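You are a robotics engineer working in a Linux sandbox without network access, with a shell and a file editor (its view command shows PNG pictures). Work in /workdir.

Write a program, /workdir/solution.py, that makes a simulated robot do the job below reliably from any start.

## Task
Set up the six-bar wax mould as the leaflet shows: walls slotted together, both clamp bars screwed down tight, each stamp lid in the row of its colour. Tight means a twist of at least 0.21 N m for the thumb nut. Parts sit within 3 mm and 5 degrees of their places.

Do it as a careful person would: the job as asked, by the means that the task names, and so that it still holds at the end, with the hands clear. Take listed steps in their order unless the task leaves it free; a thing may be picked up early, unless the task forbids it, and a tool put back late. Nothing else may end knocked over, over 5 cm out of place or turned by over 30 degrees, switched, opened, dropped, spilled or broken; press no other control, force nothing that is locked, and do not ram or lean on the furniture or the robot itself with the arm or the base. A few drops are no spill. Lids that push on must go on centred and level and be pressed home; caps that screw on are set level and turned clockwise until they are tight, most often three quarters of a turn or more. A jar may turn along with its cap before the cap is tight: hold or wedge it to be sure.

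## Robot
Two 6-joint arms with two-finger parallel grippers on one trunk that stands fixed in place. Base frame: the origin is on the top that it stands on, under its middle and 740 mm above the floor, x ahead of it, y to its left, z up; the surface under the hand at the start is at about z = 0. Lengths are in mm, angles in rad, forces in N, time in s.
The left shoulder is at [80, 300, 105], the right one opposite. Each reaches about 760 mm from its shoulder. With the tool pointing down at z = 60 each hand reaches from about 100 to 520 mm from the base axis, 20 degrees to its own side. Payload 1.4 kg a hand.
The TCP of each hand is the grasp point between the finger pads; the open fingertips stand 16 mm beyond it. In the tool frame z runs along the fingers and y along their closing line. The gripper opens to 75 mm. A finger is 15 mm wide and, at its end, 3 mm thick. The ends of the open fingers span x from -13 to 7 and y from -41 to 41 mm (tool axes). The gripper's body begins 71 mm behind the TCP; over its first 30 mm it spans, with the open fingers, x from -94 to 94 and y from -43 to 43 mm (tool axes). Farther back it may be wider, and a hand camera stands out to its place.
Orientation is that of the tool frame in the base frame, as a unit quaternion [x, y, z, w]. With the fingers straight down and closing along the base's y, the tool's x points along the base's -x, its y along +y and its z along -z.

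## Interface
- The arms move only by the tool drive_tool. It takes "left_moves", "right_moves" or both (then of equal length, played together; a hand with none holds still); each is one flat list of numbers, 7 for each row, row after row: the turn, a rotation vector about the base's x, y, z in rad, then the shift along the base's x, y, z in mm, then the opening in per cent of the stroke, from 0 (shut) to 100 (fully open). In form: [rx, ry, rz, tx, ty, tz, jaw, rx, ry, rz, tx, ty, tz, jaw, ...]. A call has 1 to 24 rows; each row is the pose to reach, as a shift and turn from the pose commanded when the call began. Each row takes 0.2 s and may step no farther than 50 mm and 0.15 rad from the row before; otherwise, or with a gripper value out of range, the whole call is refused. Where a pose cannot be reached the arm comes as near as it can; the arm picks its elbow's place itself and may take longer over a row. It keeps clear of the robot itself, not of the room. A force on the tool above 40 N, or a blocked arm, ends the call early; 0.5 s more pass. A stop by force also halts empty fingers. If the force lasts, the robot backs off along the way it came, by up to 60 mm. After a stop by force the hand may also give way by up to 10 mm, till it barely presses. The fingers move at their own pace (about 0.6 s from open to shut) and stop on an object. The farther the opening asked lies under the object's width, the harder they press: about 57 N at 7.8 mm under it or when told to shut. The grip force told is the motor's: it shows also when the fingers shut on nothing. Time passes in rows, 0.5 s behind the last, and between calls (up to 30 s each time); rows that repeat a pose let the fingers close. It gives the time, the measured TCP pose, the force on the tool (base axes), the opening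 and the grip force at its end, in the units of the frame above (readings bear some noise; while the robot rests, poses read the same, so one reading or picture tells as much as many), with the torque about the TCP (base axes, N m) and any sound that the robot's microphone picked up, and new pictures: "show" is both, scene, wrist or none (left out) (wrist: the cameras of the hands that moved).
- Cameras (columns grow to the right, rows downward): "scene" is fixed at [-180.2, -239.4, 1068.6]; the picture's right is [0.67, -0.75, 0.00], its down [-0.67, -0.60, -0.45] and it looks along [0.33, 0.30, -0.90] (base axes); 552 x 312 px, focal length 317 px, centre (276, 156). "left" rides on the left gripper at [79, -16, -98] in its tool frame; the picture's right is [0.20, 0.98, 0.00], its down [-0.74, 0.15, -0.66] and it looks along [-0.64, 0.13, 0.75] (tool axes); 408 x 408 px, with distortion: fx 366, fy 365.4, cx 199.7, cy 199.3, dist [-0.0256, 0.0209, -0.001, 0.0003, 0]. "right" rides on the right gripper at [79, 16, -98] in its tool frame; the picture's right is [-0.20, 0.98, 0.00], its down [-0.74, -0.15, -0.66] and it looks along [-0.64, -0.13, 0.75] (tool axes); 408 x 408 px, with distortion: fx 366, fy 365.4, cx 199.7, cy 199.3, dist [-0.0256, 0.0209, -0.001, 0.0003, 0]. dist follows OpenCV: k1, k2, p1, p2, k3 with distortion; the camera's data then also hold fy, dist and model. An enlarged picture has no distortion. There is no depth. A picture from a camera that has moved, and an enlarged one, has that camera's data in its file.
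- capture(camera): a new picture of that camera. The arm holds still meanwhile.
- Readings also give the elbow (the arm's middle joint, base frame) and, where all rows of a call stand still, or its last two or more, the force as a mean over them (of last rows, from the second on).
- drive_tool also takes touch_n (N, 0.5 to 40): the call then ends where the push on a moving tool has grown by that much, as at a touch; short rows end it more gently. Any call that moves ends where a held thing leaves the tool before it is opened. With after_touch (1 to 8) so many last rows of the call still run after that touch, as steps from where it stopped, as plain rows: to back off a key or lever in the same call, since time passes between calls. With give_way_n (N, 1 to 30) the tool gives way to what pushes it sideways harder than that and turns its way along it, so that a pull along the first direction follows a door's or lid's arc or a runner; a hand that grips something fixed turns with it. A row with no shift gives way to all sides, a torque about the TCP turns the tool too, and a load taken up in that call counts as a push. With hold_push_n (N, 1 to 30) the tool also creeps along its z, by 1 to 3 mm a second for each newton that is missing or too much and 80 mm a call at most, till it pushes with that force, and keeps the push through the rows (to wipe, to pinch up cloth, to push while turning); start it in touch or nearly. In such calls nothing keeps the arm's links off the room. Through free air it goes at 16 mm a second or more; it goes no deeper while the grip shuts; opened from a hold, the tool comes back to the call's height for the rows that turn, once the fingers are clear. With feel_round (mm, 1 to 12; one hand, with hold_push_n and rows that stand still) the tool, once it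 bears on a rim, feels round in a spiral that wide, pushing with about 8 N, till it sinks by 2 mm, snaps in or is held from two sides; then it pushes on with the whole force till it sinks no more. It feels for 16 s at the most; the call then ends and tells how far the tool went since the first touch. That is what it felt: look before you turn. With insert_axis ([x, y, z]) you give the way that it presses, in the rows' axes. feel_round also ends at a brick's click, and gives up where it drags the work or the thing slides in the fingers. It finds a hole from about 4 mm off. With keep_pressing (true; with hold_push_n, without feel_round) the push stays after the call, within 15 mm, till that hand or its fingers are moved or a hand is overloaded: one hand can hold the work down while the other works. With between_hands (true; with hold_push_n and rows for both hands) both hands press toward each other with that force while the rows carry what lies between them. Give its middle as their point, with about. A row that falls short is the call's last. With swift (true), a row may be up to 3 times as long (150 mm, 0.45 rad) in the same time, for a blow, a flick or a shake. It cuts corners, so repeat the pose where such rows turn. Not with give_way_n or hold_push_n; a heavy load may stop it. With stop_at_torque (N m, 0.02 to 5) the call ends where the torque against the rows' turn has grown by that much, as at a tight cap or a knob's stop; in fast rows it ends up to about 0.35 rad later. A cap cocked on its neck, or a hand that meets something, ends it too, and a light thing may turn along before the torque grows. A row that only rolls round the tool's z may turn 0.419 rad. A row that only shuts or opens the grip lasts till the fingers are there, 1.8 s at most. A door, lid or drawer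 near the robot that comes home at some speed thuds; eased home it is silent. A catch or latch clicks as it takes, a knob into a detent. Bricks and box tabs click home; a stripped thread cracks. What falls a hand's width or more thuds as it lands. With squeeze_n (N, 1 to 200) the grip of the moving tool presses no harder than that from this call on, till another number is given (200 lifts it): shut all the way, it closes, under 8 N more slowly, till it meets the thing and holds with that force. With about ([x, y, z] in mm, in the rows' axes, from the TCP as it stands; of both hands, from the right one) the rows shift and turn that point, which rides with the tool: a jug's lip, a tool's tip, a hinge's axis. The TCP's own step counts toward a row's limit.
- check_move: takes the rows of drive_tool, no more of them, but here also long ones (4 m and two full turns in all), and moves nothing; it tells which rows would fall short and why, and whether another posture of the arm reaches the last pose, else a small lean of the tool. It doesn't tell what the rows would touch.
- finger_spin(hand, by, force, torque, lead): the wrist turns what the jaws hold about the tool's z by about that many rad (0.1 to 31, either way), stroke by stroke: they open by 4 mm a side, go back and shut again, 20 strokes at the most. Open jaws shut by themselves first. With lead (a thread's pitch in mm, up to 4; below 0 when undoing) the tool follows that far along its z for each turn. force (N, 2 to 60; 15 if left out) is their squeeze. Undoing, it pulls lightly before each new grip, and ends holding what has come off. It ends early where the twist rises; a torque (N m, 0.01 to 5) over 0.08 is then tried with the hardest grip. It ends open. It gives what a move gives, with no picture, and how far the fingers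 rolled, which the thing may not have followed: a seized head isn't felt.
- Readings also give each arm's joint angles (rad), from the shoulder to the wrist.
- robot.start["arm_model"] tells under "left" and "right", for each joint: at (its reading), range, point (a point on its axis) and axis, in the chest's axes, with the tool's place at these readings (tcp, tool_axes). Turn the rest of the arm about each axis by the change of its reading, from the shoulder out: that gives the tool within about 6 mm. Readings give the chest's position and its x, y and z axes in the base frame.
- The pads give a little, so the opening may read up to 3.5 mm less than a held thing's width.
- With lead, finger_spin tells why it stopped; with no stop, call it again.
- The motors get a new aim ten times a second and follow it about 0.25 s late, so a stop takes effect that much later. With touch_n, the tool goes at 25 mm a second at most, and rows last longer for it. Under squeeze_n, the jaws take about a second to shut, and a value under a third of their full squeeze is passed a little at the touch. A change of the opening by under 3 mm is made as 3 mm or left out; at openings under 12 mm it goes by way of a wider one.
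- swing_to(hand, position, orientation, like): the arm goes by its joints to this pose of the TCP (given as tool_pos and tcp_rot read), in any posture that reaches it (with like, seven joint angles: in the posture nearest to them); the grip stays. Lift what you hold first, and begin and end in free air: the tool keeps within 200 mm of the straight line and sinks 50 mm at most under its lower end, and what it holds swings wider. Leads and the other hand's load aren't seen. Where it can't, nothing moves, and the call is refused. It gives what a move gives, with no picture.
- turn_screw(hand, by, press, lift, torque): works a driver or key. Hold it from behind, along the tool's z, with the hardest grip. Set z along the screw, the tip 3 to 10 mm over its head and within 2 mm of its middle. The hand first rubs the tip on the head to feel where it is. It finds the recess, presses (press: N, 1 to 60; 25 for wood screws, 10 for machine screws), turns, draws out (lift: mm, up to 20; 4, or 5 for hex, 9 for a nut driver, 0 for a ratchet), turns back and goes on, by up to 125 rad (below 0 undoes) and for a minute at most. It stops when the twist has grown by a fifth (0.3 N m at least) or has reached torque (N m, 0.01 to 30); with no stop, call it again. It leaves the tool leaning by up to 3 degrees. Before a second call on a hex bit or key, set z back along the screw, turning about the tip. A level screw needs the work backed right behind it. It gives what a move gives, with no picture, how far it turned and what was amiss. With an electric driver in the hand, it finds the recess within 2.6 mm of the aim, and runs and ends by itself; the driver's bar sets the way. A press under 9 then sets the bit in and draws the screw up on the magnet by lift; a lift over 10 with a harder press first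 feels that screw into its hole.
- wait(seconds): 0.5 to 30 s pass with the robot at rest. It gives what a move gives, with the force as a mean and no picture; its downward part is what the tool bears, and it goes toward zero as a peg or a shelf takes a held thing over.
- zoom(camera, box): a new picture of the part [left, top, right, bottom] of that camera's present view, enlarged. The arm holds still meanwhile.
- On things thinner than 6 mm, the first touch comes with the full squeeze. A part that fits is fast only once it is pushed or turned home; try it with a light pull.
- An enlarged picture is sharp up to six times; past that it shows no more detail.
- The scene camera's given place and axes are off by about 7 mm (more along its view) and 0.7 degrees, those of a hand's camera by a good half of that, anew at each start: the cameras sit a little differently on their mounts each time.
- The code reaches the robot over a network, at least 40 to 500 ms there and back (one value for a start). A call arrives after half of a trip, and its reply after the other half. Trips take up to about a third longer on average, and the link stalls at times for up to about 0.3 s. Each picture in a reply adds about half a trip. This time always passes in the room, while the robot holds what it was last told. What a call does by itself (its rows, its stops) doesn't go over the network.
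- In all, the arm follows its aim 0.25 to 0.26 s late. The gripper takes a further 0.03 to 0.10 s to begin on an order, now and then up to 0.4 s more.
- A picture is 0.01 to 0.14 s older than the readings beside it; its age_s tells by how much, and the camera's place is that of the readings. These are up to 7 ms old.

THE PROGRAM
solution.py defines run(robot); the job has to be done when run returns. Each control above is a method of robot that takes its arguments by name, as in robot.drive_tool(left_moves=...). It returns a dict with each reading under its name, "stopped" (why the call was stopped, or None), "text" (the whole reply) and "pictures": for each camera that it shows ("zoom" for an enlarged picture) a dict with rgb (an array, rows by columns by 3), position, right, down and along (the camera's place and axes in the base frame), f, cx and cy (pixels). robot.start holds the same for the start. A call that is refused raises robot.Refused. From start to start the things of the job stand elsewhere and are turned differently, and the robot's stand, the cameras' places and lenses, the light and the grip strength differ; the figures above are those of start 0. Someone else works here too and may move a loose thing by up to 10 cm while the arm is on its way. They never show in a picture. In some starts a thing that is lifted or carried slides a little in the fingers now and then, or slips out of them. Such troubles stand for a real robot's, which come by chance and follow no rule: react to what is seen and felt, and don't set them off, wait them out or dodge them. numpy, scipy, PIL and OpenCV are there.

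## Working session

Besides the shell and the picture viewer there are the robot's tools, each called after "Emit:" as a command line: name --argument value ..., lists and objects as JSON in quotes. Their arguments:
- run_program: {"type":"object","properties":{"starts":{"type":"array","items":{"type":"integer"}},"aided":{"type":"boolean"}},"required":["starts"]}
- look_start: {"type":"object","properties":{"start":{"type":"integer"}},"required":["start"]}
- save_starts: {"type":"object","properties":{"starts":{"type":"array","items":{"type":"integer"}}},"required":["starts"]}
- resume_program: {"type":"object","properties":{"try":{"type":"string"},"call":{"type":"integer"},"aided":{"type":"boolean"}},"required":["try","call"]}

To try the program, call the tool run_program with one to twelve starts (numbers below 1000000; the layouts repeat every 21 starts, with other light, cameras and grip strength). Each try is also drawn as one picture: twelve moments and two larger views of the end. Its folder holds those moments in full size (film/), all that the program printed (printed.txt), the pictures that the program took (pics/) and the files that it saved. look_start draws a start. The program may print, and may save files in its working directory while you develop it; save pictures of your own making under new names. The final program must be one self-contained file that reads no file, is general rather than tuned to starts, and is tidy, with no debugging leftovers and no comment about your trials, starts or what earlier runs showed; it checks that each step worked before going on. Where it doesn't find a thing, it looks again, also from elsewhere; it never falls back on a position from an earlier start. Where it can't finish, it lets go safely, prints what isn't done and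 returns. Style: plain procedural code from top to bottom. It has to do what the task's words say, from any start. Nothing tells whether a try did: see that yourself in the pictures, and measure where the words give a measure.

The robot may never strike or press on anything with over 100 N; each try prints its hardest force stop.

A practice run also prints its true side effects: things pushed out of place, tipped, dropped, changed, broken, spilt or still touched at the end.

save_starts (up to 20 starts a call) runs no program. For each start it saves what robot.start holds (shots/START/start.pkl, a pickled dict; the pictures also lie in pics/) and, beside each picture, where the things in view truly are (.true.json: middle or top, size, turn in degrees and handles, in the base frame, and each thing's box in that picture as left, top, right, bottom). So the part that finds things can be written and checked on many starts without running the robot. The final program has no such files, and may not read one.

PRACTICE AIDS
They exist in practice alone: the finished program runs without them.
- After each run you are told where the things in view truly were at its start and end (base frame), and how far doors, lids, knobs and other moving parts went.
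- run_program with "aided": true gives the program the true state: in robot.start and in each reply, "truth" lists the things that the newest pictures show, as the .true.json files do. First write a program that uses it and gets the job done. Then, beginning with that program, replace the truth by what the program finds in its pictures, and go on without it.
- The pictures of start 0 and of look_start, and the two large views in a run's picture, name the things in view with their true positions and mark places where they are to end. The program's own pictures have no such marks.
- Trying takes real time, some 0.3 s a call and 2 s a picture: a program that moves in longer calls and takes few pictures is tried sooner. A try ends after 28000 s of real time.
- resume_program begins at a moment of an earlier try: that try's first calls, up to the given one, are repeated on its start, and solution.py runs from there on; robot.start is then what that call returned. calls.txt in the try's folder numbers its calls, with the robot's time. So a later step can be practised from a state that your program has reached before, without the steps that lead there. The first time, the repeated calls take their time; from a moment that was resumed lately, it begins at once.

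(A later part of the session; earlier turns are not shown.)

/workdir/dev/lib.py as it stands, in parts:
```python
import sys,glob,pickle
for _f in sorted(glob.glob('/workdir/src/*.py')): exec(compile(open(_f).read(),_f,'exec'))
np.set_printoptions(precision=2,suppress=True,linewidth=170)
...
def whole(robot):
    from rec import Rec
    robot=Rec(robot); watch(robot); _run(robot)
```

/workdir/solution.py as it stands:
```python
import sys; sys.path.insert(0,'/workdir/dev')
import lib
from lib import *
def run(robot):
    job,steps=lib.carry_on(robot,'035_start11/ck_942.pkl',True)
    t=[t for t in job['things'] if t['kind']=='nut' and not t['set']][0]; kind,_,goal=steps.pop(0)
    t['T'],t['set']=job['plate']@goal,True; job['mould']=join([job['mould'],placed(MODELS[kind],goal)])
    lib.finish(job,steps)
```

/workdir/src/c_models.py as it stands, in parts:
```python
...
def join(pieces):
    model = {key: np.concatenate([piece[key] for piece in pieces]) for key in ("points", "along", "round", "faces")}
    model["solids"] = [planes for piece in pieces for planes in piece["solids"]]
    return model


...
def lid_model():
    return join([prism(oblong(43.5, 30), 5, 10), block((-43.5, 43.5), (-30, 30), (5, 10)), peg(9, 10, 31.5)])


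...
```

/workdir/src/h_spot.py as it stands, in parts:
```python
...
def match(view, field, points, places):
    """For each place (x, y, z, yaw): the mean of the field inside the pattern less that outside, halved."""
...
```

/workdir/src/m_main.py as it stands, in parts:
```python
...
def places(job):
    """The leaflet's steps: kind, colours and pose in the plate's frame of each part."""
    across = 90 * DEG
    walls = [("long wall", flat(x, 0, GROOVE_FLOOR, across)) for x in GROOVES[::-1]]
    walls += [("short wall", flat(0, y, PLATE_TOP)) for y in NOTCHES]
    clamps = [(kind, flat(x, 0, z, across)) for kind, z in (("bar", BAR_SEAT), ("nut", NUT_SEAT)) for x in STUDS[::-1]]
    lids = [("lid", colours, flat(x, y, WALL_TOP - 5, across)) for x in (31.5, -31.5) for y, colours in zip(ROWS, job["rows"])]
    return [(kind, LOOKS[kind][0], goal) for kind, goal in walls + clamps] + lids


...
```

Emit:
resume_program --try "035_start11" --call 942 --aided true

```text
start 11: the program ran to its end; ended at 2035 s after 207 calls; force stops 0; side effects: none; picture: runs/036_start11/film.png
truly, at the start (base frame, mm): long mould wall middle [376.0, 212.0, 21.0], turned 0.0 degrees; long mould wall middle [376.0, 248.0, 21.0], turned 0.0 degrees; long mould wall middle [376.0, 284.0, 21.0], turned 0.0 degrees; short mould wall middle [346.0, 503.0, 14.0], turned -144.0 degrees; short mould wall middle [376.0, 356.0, 18.0], turned 0.0 degrees; short mould wall middle [376.0, 392.0, 18.0], turned 0.0 degrees; short mould wall middle [376.0, 428.0, 18.0], turned 0.0 degrees; clamp bar middle [109.0, 67.0, 6.0], turned -98.0 degrees; clamp bar middle [221.0, -10.0, 6.0], turned -103.0 degrees; stamp lid middle [498.0, -257.0, 16.0], turned -98.0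 degrees; stamp lid middle [244.0, -432.0, 16.0], turned 156.0 degrees; stamp lid middle [486.0, -500.0, 16.0], turned -20.0 degrees; stamp lid middle [254.0, -243.0, 16.0], turned 14.0 degrees; stamp lid middle [407.0, -236.0, 16.0], turned -82.0 degrees; stamp lid middle [368.0, -369.0, 16.0], turned -42.0 degrees; thumb nut middle [116.0, -184.0, 9.0], turned 134.0 degrees
truly, at the end (base frame, mm): long mould wall middle [464.0, 0.0, 27.0], turned -90.0 degrees; long mould wall middle [338.0, 0.0, 27.0], turned -90.0 degrees; long mould wall middle [401.0, 0.0, 27.0], turned -90.0 degrees; short mould wall middle [401.0, 135.0, 30.0], turned 180.0 degrees; short mould wall middle [401.0, -44.0, 30.0], turned 0.0 degrees; short mould wall middle [401.0, 46.0, 30.0], turned 0.0 degrees; short mould wall middle [402.0, -135.0, 30.0], turned 0.0 degrees; clamp bar middle [323.0, -1.0, 44.0], turned -90.0 degrees; clamp bar middle [479.0, 0.0, 44.0], turned -90.0 degrees; stamp lid middle [432.0, 90.0, 54.0], turned -90.0 degrees; stamp lid middle [369.0, 91.0, 54.0], turned 90.0 degrees; stamp lid middle [369.0, 0.0, 54.0], turned -90.0 degrees; stamp lid middle [432.0, 1.0, 54.0], turned -90.0 degrees; stamp lid middle [433.0, -90.0, 54.0], turned -89.0 degrees; stamp lid middle [369.0, -90.0, 54.0], turned -90.0 degrees; thumb nut middle [323.0, 0.0, 58.0], turned -129.0 degrees
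left []
```

```bash
cd /workdir; cut -c1-200 runs/036_start11/log.txt
```

```text
942   MOVE lid [ 401. -232.] -> [ 31.5 -90. ]  cost 0.5 right spot -1 tilt 5 t -0
967   down [-0.98 -1.85 -2.99] -2.1
968   pressed [-0.71 -2.21 -3.87] -3.1
974   seen 0.90 125 [-0.02 -0.81 -2.46] top -1.6
974   OUTCOME True [([433.0, -90.0, 54.0], -89.0, 0)]
974   MOVE lid [ 249. -241.] -> [31.5  0. ]  cost 0.9 right spot 0 tilt 10 t 18
1000   down [-0.24 -1.02 -2.8 ] -2.5
1001   pressed [-1.29 -1.21 -3.8 ] -3.4
1007   seen 0.93 154 [-0.1   0.49 -0.95] top -0.6
1007   OUTCOME True [([432.0, 1.0, 54.0], -90.0, 0)]
1007   MOVE lid [ 492. -260.] -> [31.5 90. ]  cost 2.1 right spot 4 tilt 30 t 39
1032   down [-0.12  0.37 -0.65] -0.5
1033   pressed [-0.54 -0.33 -2.88] -2.7
1042   seen 0.93 163 [ 1.28 -0.05 -0.15] top 1.8
1042   OUTCOME True [([432.0, 90.0, 54.0], -90.0, 0)]
1042   MOVE lid [ 362. -369.] -> [-31.5 -90. ]  cost 0.4 right spot -1 tilt 5 t 62
1068   down [ 1.31  0.06 -2.84] -2.7
1069   pressed [ 0.33 -0.35 -2.63] -2.5
1075   seen 0.96 126 [ 0.01 -0.93 -2.3 ] top -1.9
1075   OUTCOME True [([369.0, -90.0, 54.0], -90.0, 0)]
1075   MOVE lid [ 480. -503.] -> [-31.5   0. ]  cost 0.8 right spot 0 tilt 10 t 82
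1110   down [-0.09 -0.3  -2.37] -2.2
1111   pressed [-0.55  0.56 -1.79] -1.6
1117   seen 0.91 140 [-0.24  0.84 -1.56] top -1.0
1117   OUTCOME True [([369.0, 0.0, 54.0], -90.0, 0)]
1117   MOVE lid [ 236. -433.] -> [-31.5  90. ]  cost 1.3 right spot 1 tilt 15 t 115
1140   down [-0.26 -0.54 -0.99] -0.8
1141   pressed [-0.8  -0.55 -2.39] -2.2
1147   seen 0.94 191 [-0.5   0.37 -0.33] top 0.9
1147   OUTCOME True [([369.0, 91.0, 54.0], 90.0, 0)]
```

View /workdir/runs/036_start11/film.png

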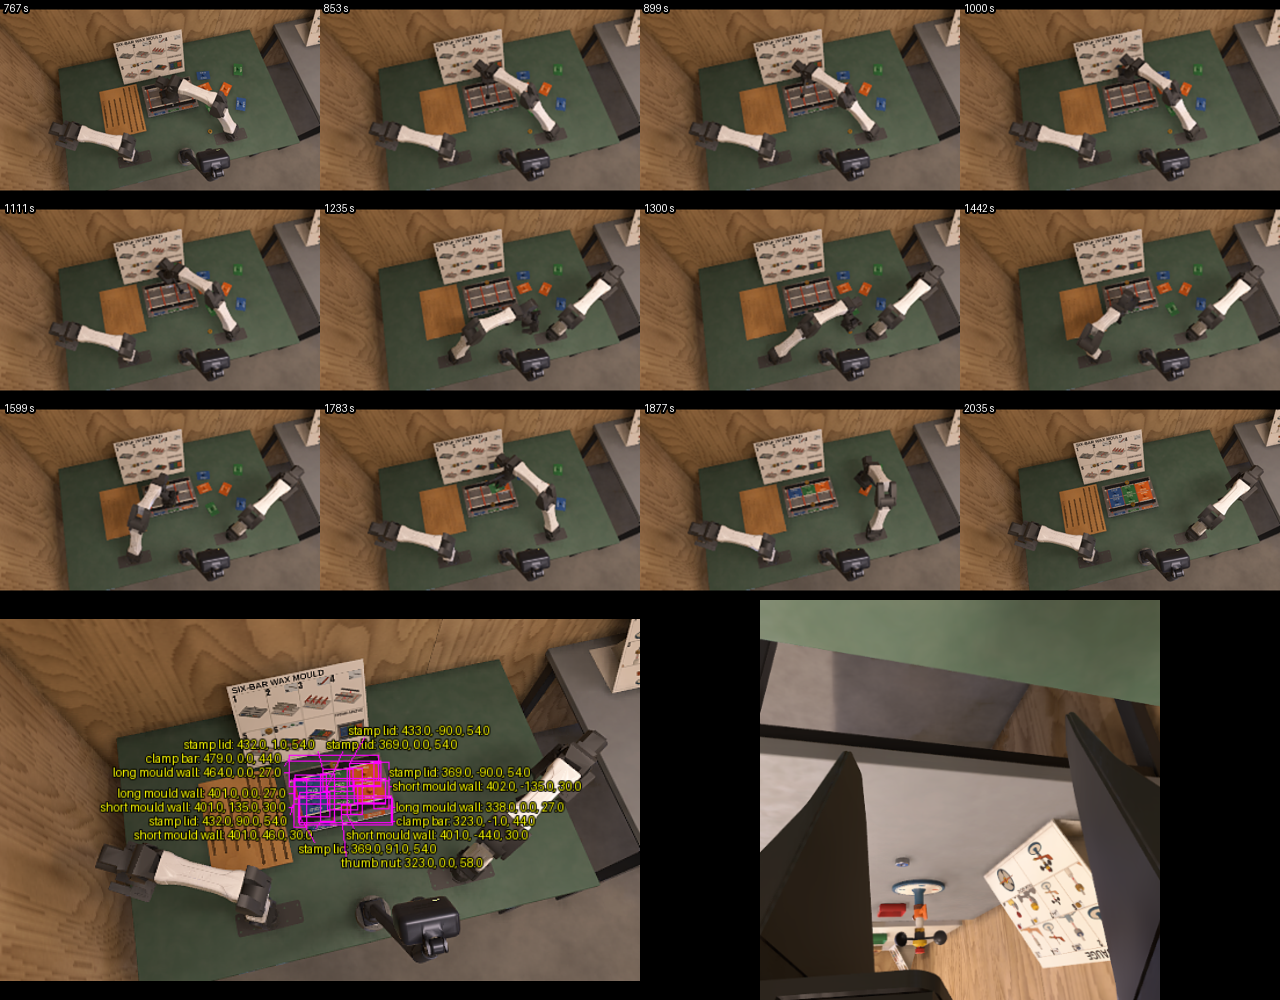

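```bash
cd /workdir; sed -i 's/prism(oblong(43.5, 30), 5, 10), block((-43.5, 43.5), (-30, 30), (5, 10))/prism(oblong(43.5, 30), 6, 10), block((-43.5, 43.5), (-30, 30), (6, 10))/' src/c_models.py; sed -i 's/WALL_TOP - 5, across/WALL_TOP - 6, across/' src/m_main.py
cat > dev/build.py <<'E'
"""Concatenates src into one file without the logging hooks, and lists unused names."""
import ast,glob,re,sys
text=''.join(open(f).read() for f in sorted(glob.glob('/workdir/src/*.py')))
lines=[l for l in text.split('\n') if not re.match(r'\s*note_\w*\(',l)]
text=re.sub(r'\n{4,}','\n\n\n','\n'.join(lines))
text=re.sub(r'\n+(# -{20,})',r'\n\n\n\1',text)
tree=ast.parse(text)
used={n.id for n in ast.walk(tree) if isinstance(n,ast.Name) and isinstance(n.ctx,ast.Load)}
top=[n.name for n in tree.body if isinstance(n,ast.FunctionDef)]+[x.id for n in tree.body if isinstance(n,ast.Assign) for t in n.targets for x in ast.walk(t) if isinstance(x,ast.Name)]
top+=[(a.asname or a.name) for n in tree.body if isinstance(n,(ast.Import,ast.ImportFrom)) for a in n.names]
print('unused:',[n for n in top if n not in used and n!='run'],'twice:',[n for n in set(top) if top.count(n)>1])
import builtins
for f in [n for n in tree.body if isinstance(n,ast.FunctionDef)]:
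    st={n.id for n in ast.walk(f) if isinstance(n,ast.Name) and isinstance(n.ctx,ast.Store)}|{a.arg for n in ast.walk(f) if isinstance(n,ast.arguments) for a in n.args+n.kwonlyargs+[x for x in (n.vararg,n.kwarg) if x]}|{n.name for n in ast.walk(f) if isinstance(n,(ast.FunctionDef,ast.ExceptHandler))}
    ld={n.id for n in ast.walk(f) if isinstance(n,ast.Name) and isinstance(n.ctx,ast.Load)}
    u=st-ld-{'_',f.name,None}; m=ld-st-set(top)-set(dir(builtins))
    if u or m: print(f.name,'unused',u,'missing',m)
print(len(text.split('\n')),'lines; longest',max(map(len,text.split('\n'))))
open(sys.argv[1] if len(sys.argv)>1 else '/workdir/solution.py','w').write(text)
E
python3 dev/build.py tmp/built.py
cat > dev/whole.py <<'E'
import sys; sys.path.insert(0,'/workdir/dev')
import lib
def run(robot): lib.whole(robot)
E
cp dev/whole.py solution.py
```

```text
unused: ['lean_of', 'closer'] twice: []
1719 lines; longest 139
```

Emit:
run_program --starts '[2,9,13,17]' --aided true

```text
start 2: the program ran to its end; ended at 1612 s after 890 calls; force stops 0; side effects: none; picture: runs/037_start2/film.png
truly, at the start (base frame, mm): long mould wall middle [376.0, 412.0, 21.0], turned 0.0 degrees; long mould wall middle [376.0, 448.0, 21.0], turned 0.0 degrees; long mould wall middle [376.0, 484.0, 21.0], turned 0.0 degrees; short mould wall middle [376.0, 520.0, 18.0], turned 0.0 degrees; short mould wall middle [334.0, 374.0, 14.0], turned -178.0 degrees; short mould wall middle [468.0, 714.0, 14.0], turned 32.0 degrees; short mould wall middle [376.0, 628.0, 18.0], turned 0.0 degrees; clamp bar middle [162.0, 313.0, 6.0], turned 98.0 degrees; clamp bar middle [251.0, 155.0, 6.0], turned 101.0 degrees; stamp lid middle [621.0, -146.0, 16.0], turned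 83.0 degrees; stamp lid middle [281.0, -281.0, 16.0], turned -79.0 degrees; stamp lid middle [141.0, -92.0, 16.0], turned 75.0 degrees; stamp lid middle [296.0, -135.0, 16.0], turned 2.0 degrees; stamp lid middle [468.0, -89.0, 16.0], turned -26.0 degrees; stamp lid middle [405.0, -217.0, 16.0], turned -66.0 degrees; thumb nut middle [365.0, -62.0, 9.0], turned 174.0 degrees
truly, at the end (base frame, mm): long mould wall middle [464.0, 200.0, 27.0], turned 90.0 degrees; long mould wall middle [401.0, 200.0, 27.0], turned -90.0 degrees; long mould wall middle [338.0, 200.0, 27.0], turned -90.0 degrees; short mould wall middle [401.0, 65.0, 30.0], turned 0.0 degrees; short mould wall middle [400.0, 335.0, 30.0], turned 180.0 degrees; short mould wall middle [400.0, 246.0, 30.0], turned 0.0 degrees; short mould wall middle [401.0, 155.0, 30.0], turned 0.0 degrees; clamp bar middle [323.0, 199.0, 44.0], turned 90.0 degrees; clamp bar middle [478.0, 201.0, 44.0], turned -90.0 degrees; stamp lid middle [621.0, -146.0, 16.0], turned 83.0 degrees; stamp lid middle [428.0, 291.0, 58.0], turned -90.0 degrees; stamp lid middle [432.0, 201.0, 54.0], turned 90.0 degrees; stamp lid middle [296.0, -135.0, 16.0], turned 2.0 degrees; stamp lid middle [432.0, 110.0, 54.0], turned -90.0 degrees; stamp lid middle [405.0, -217.0, 16.0], turned -66.0 degrees; thumb nut middle [323.0, 200.0, 59.0], turned 175.0 degrees
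822 lid outcome None []
889 lid outcome False [([428.0, 291.0, 58.0], -90.0, 7)]
Not done: lid, lid, lid, lid

start 9: the program ran to its end; ended at 1037 s after 621 calls; force stops 0; side effects: none; picture: runs/037_start9/film.png
truly, at the start (base frame, mm): long mould wall middle [376.0, 212.0, 21.0], turned 0.0 degrees; long mould wall middle [376.0, 248.0, 21.0], turned 0.0 degrees; long mould wall middle [376.0, 284.0, 21.0], turned 0.0 degrees; short mould wall middle [376.0, 320.0, 18.0], turned 0.0 degrees; short mould wall middle [147.0, 155.0, 14.0], turned 73.0 degrees; short mould wall middle [376.0, 392.0, 18.0], turned 0.0 degrees; short mould wall middle [376.0, 428.0, 18.0], turned 0.0 degrees; clamp bar middle [215.0, 22.0, 6.0], turned -90.0 degrees; clamp bar middle [262.0, 8.0, 6.0], turned -91.0 degrees; stamp lid middle [283.0, -416.0, 16.0], turned -177.0 degrees; stamp lid middle [162.0, -383.0, 16.0], turned -173.0 degrees; stamp lid middle [520.0, -389.0, 16.0], turned -75.0 degrees; stamp lid middle [257.0, -214.0, 16.0], turned -41.0 degrees; stamp lid middle [379.0, -235.0, 16.0], turned -88.0 degrees; stamp lid middle [529.0, -273.0, 16.0], turned 91.0 degrees; thumb nut middle [58.0, -173.0, 9.0], turned -145.0 degrees
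truly, at the end (base frame, mm): long mould wall middle [338.0, 0.0, 27.0], turned -90.0 degrees; long mould wall middle [464.0, 0.0, 27.0], turned -90.0 degrees; long mould wall middle [401.0, 0.0, 27.0], turned -90.0 degrees; short mould wall middle [401.0, 46.0, 30.0], turned 0.0 degrees; short mould wall middle [401.0, -135.0, 30.0], turned 0.0 degrees; short mould wall middle [401.0, 136.0, 30.0], turned 0.0 degrees; short mould wall middle [401.0, -45.0, 30.0], turned 0.0 degrees; clamp bar middle [323.0, 1.0, 44.0], turned -90.0 degrees; clamp bar middle [479.0, 1.0, 44.0], turned -90.0 degrees; stamp lid middle [283.0, -416.0, 16.0], turned -177.0 degrees; stamp lid middle [162.0, -383.0, 16.0], turned -173.0 degrees; stamp lid middle [257.0, -214.0, 16.0], turned -41.0 degrees; stamp lid middle [379.0, -235.0, 16.0], turned -88.0 degrees; thumb nut middle [58.0, -173.0, 9.0], turned -145.0 degrees; thumb nut middle [121.0, 22.0, 9.0], turned -90.0 degrees
190 long wall outcome None []
328 short wall outcome None []
341 short wall outcome None []
467 bar outcome None []
544 bar outcome False [([323.0, 1.0, 44.0], -90.0, 0)]
580 bar outcome False [([323.0, 1.0, 44.0], -90.0, 0)]
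619 bar outcome False [([323.0, 1.0, 44.0], -90.0, 0)]
Not done: bar, nut, nut, lid, lid, lid, lid, lid, lid

start 13: the program ran to its end; ended at 1164 s after 730 calls; force stops 0; side effects: none; picture: runs/037_start13/film.png
truly, at the start (base frame, mm): long mould wall middle [326.0, 362.0, 21.0], turned 0.0 degrees; long mould wall middle [326.0, 398.0, 21.0], turned 0.0 degrees; long mould wall middle [326.0, 434.0, 21.0], turned 0.0 degrees; short mould wall middle [326.0, 470.0, 18.0], turned 0.0 degrees; short mould wall middle [326.0, 506.0, 18.0], turned 0.0 degrees; short mould wall middle [326.0, 542.0, 18.0], turned 0.0 degrees; short mould wall middle [170.0, 633.0, 14.0], turned -143.0 degrees; clamp bar middle [148.0, 162.0, 6.0], turned -86.0 degrees; clamp bar middle [205.0, 172.0, 6.0], turned -90.0 degrees; stamp lid middle [458.0, -129.0, 16.0], turned 146.0 degrees; stamp lid middle [37.0, -125.0, 16.0], turned 135.0 degrees; stamp lid middle [333.0, -358.0, 16.0], turned -166.0 degrees; stamp lid middle [336.0, -100.0, 16.0], turned 179.0 degrees; stamp lid middle [199.0, -122.0, 16.0], turned -151.0 degrees; stamp lid middle [467.0, -300.0, 16.0], turned 15.0 degrees; thumb nut middle [130.0, -25.0, 9.0], turned -113.0 degrees
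truly, at the end (base frame, mm): long mould wall middle [414.0, 150.0, 27.0], turned -90.0 degrees; long mould wall middle [351.0, 150.0, 27.0], turned -90.0 degrees; long mould wall middle [288.0, 150.0, 27.0], turned -90.0 degrees; short mould wall middle [350.0, 15.0, 30.0], turned 0.0 degrees; short mould wall middle [350.0, 105.0, 30.0], turned 0.0 degrees; short mould wall middle [350.0, 285.0, 30.0], turned 0.0 degrees; short mould wall middle [350.0, 194.0, 30.0], turned 180.0 degrees; clamp bar middle [429.0, 149.0, 56.0], turned 90.0 degrees; clamp bar middle [429.0, 150.0, 44.0], turned 90.0 degrees; stamp lid middle [458.0, -129.0, 16.0], turned 146.0 degrees; stamp lid middle [37.0, -125.0, 16.0], turned 135.0 degrees; stamp lid middle [333.0, -358.0, 16.0], turned -166.0 degrees; stamp lid middle [336.0, -100.0, 16.0], turned 179.0 degrees; stamp lid middle [199.0, -122.0, 16.0], turned -151.0 degrees; stamp lid middle [467.0, -300.0, 16.0], turned 15.0 degrees; thumb nut middle [130.0, -25.0, 9.0], turned -113.0 degrees
691 bar outcome False [([429.0, 150.0, 44.0], 90.0, 0)]
729 bar outcome False [([429.0, 149.0, 56.0], 90.0, 0), ([429.0, 150.0, 44.0], 90.0, 0)]
Not done: bar, bar, nut, nut, lid, lid, lid, lid, lid, lid

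start 17: the program ran to its end; ended at 4169 s after 1812 calls; force stops 0; side effects: none; picture: runs/037_start17/film.png
truly, at the start (base frame, mm): long mould wall middle [276.0, 212.0, 21.0], turned 0.0 degrees; long mould wall middle [276.0, 248.0, 21.0], turned 0.0 degrees; long mould wall middle [276.0, 284.0, 21.0], turned 0.0 degrees; short mould wall middle [276.0, 320.0, 18.0], turned 0.0 degrees; short mould wall middle [276.0, 356.0, 18.0], turned 0.0 degrees; short mould wall middle [276.0, 392.0, 18.0], turned 0.0 degrees; short mould wall middle [212.0, 485.0, 14.0], turned 21.0 degrees; clamp bar middle [87.0, -3.0, 6.0], turned -83.0 degrees; clamp bar middle [156.0, 19.0, 6.0], turned -87.0 degrees; stamp lid middle [398.0, -229.0, 16.0], turned -91.0 degrees; stamp lid middle [200.0, -515.0, 16.0], turned -153.0 degrees; stamp lid middle [366.0, -356.0, 16.0], turned -167.0 degrees; stamp lid middle [219.0, -411.0, 16.0], turned -161.0 degrees; stamp lid middle [320.0, -229.0, 16.0], turned -86.0 degrees; stamp lid middle [540.0, -401.0, 16.0], turned 68.0 degrees; thumb nut middle [-2.0, -168.0, 9.0], turned 110.0 degrees
truly, at the end (base frame, mm): long mould wall middle [301.0, 0.0, 27.0], turned -90.0 degrees; long mould wall middle [238.0, 1.0, 27.0], turned -90.0 degrees; long mould wall middle [364.0, 0.0, 27.0], turned -90.0 degrees; short mould wall middle [301.0, -44.0, 30.0], turned 0.0 degrees; short mould wall middle [301.0, 46.0, 30.0], turned 0.0 degrees; short mould wall middle [301.0, 136.0, 30.0], turned 0.0 degrees; short mould wall middle [301.0, -134.0, 30.0], turned 180.0 degrees; clamp bar middle [379.0, 1.0, 56.0], turned -91.0 degrees; clamp bar middle [379.0, 0.0, 44.0], turned -89.0 degrees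; stamp lid middle [398.0, -229.0, 16.0], turned -91.0 degrees; stamp lid middle [200.0, -515.0, 16.0], turned -153.0 degrees; stamp lid middle [366.0, -356.0, 16.0], turned -167.0 degrees; stamp lid middle [219.0, -411.0, 16.0], turned -161.0 degrees; stamp lid middle [320.0, -229.0, 16.0], turned -86.0 degrees; stamp lid middle [540.0, -401.0, 16.0], turned 68.0 degrees; thumb nut middle [-2.0, -168.0, 9.0], turned 110.0 degrees
466 bar outcome False [([379.0, 1.0, 44.0], -90.0, 0)]
486 bar outcome None [([379.0, 1.0, 44.0], -90.0, 0)]
885 bar outcome False [([379.0, 1.0, 56.0], -90.0, 0), ([379.0, 1.0, 44.0], -89.0, 0)]
932 bar outcome False [([379.0, 1.0, 56.0], -90.0, 0), ([379.0, 1.0, 44.0], -89.0, 0)]
1056 bar outcome False [([379.0, 1.0, 44.0], -89.0, 0)]
1094 bar outcome False [([378.0, 1.0, 56.0], -91.0, 0), ([379.0, 0.0, 44.0], -89.0, 0)]
1161 bar outcome False [([379.0, 1.0, 56.0], -90.0, 0), ([379.0, 0.0, 44.0], -89.0, 0)]
1245 bar outcome False [([379.0, 1.0, 56.0], -91.0, 0), ([379.0, 0.0, 44.0], -89.0, 0)]
1261 bar outcome None [([379.0, 1.0, 56.0], -91.0, 0), ([379.0, 0.0, 44.0], -89.0, 0)]
Not done: bar, bar, nut, nut, lid, lid, lid, lid, lid, lid
```

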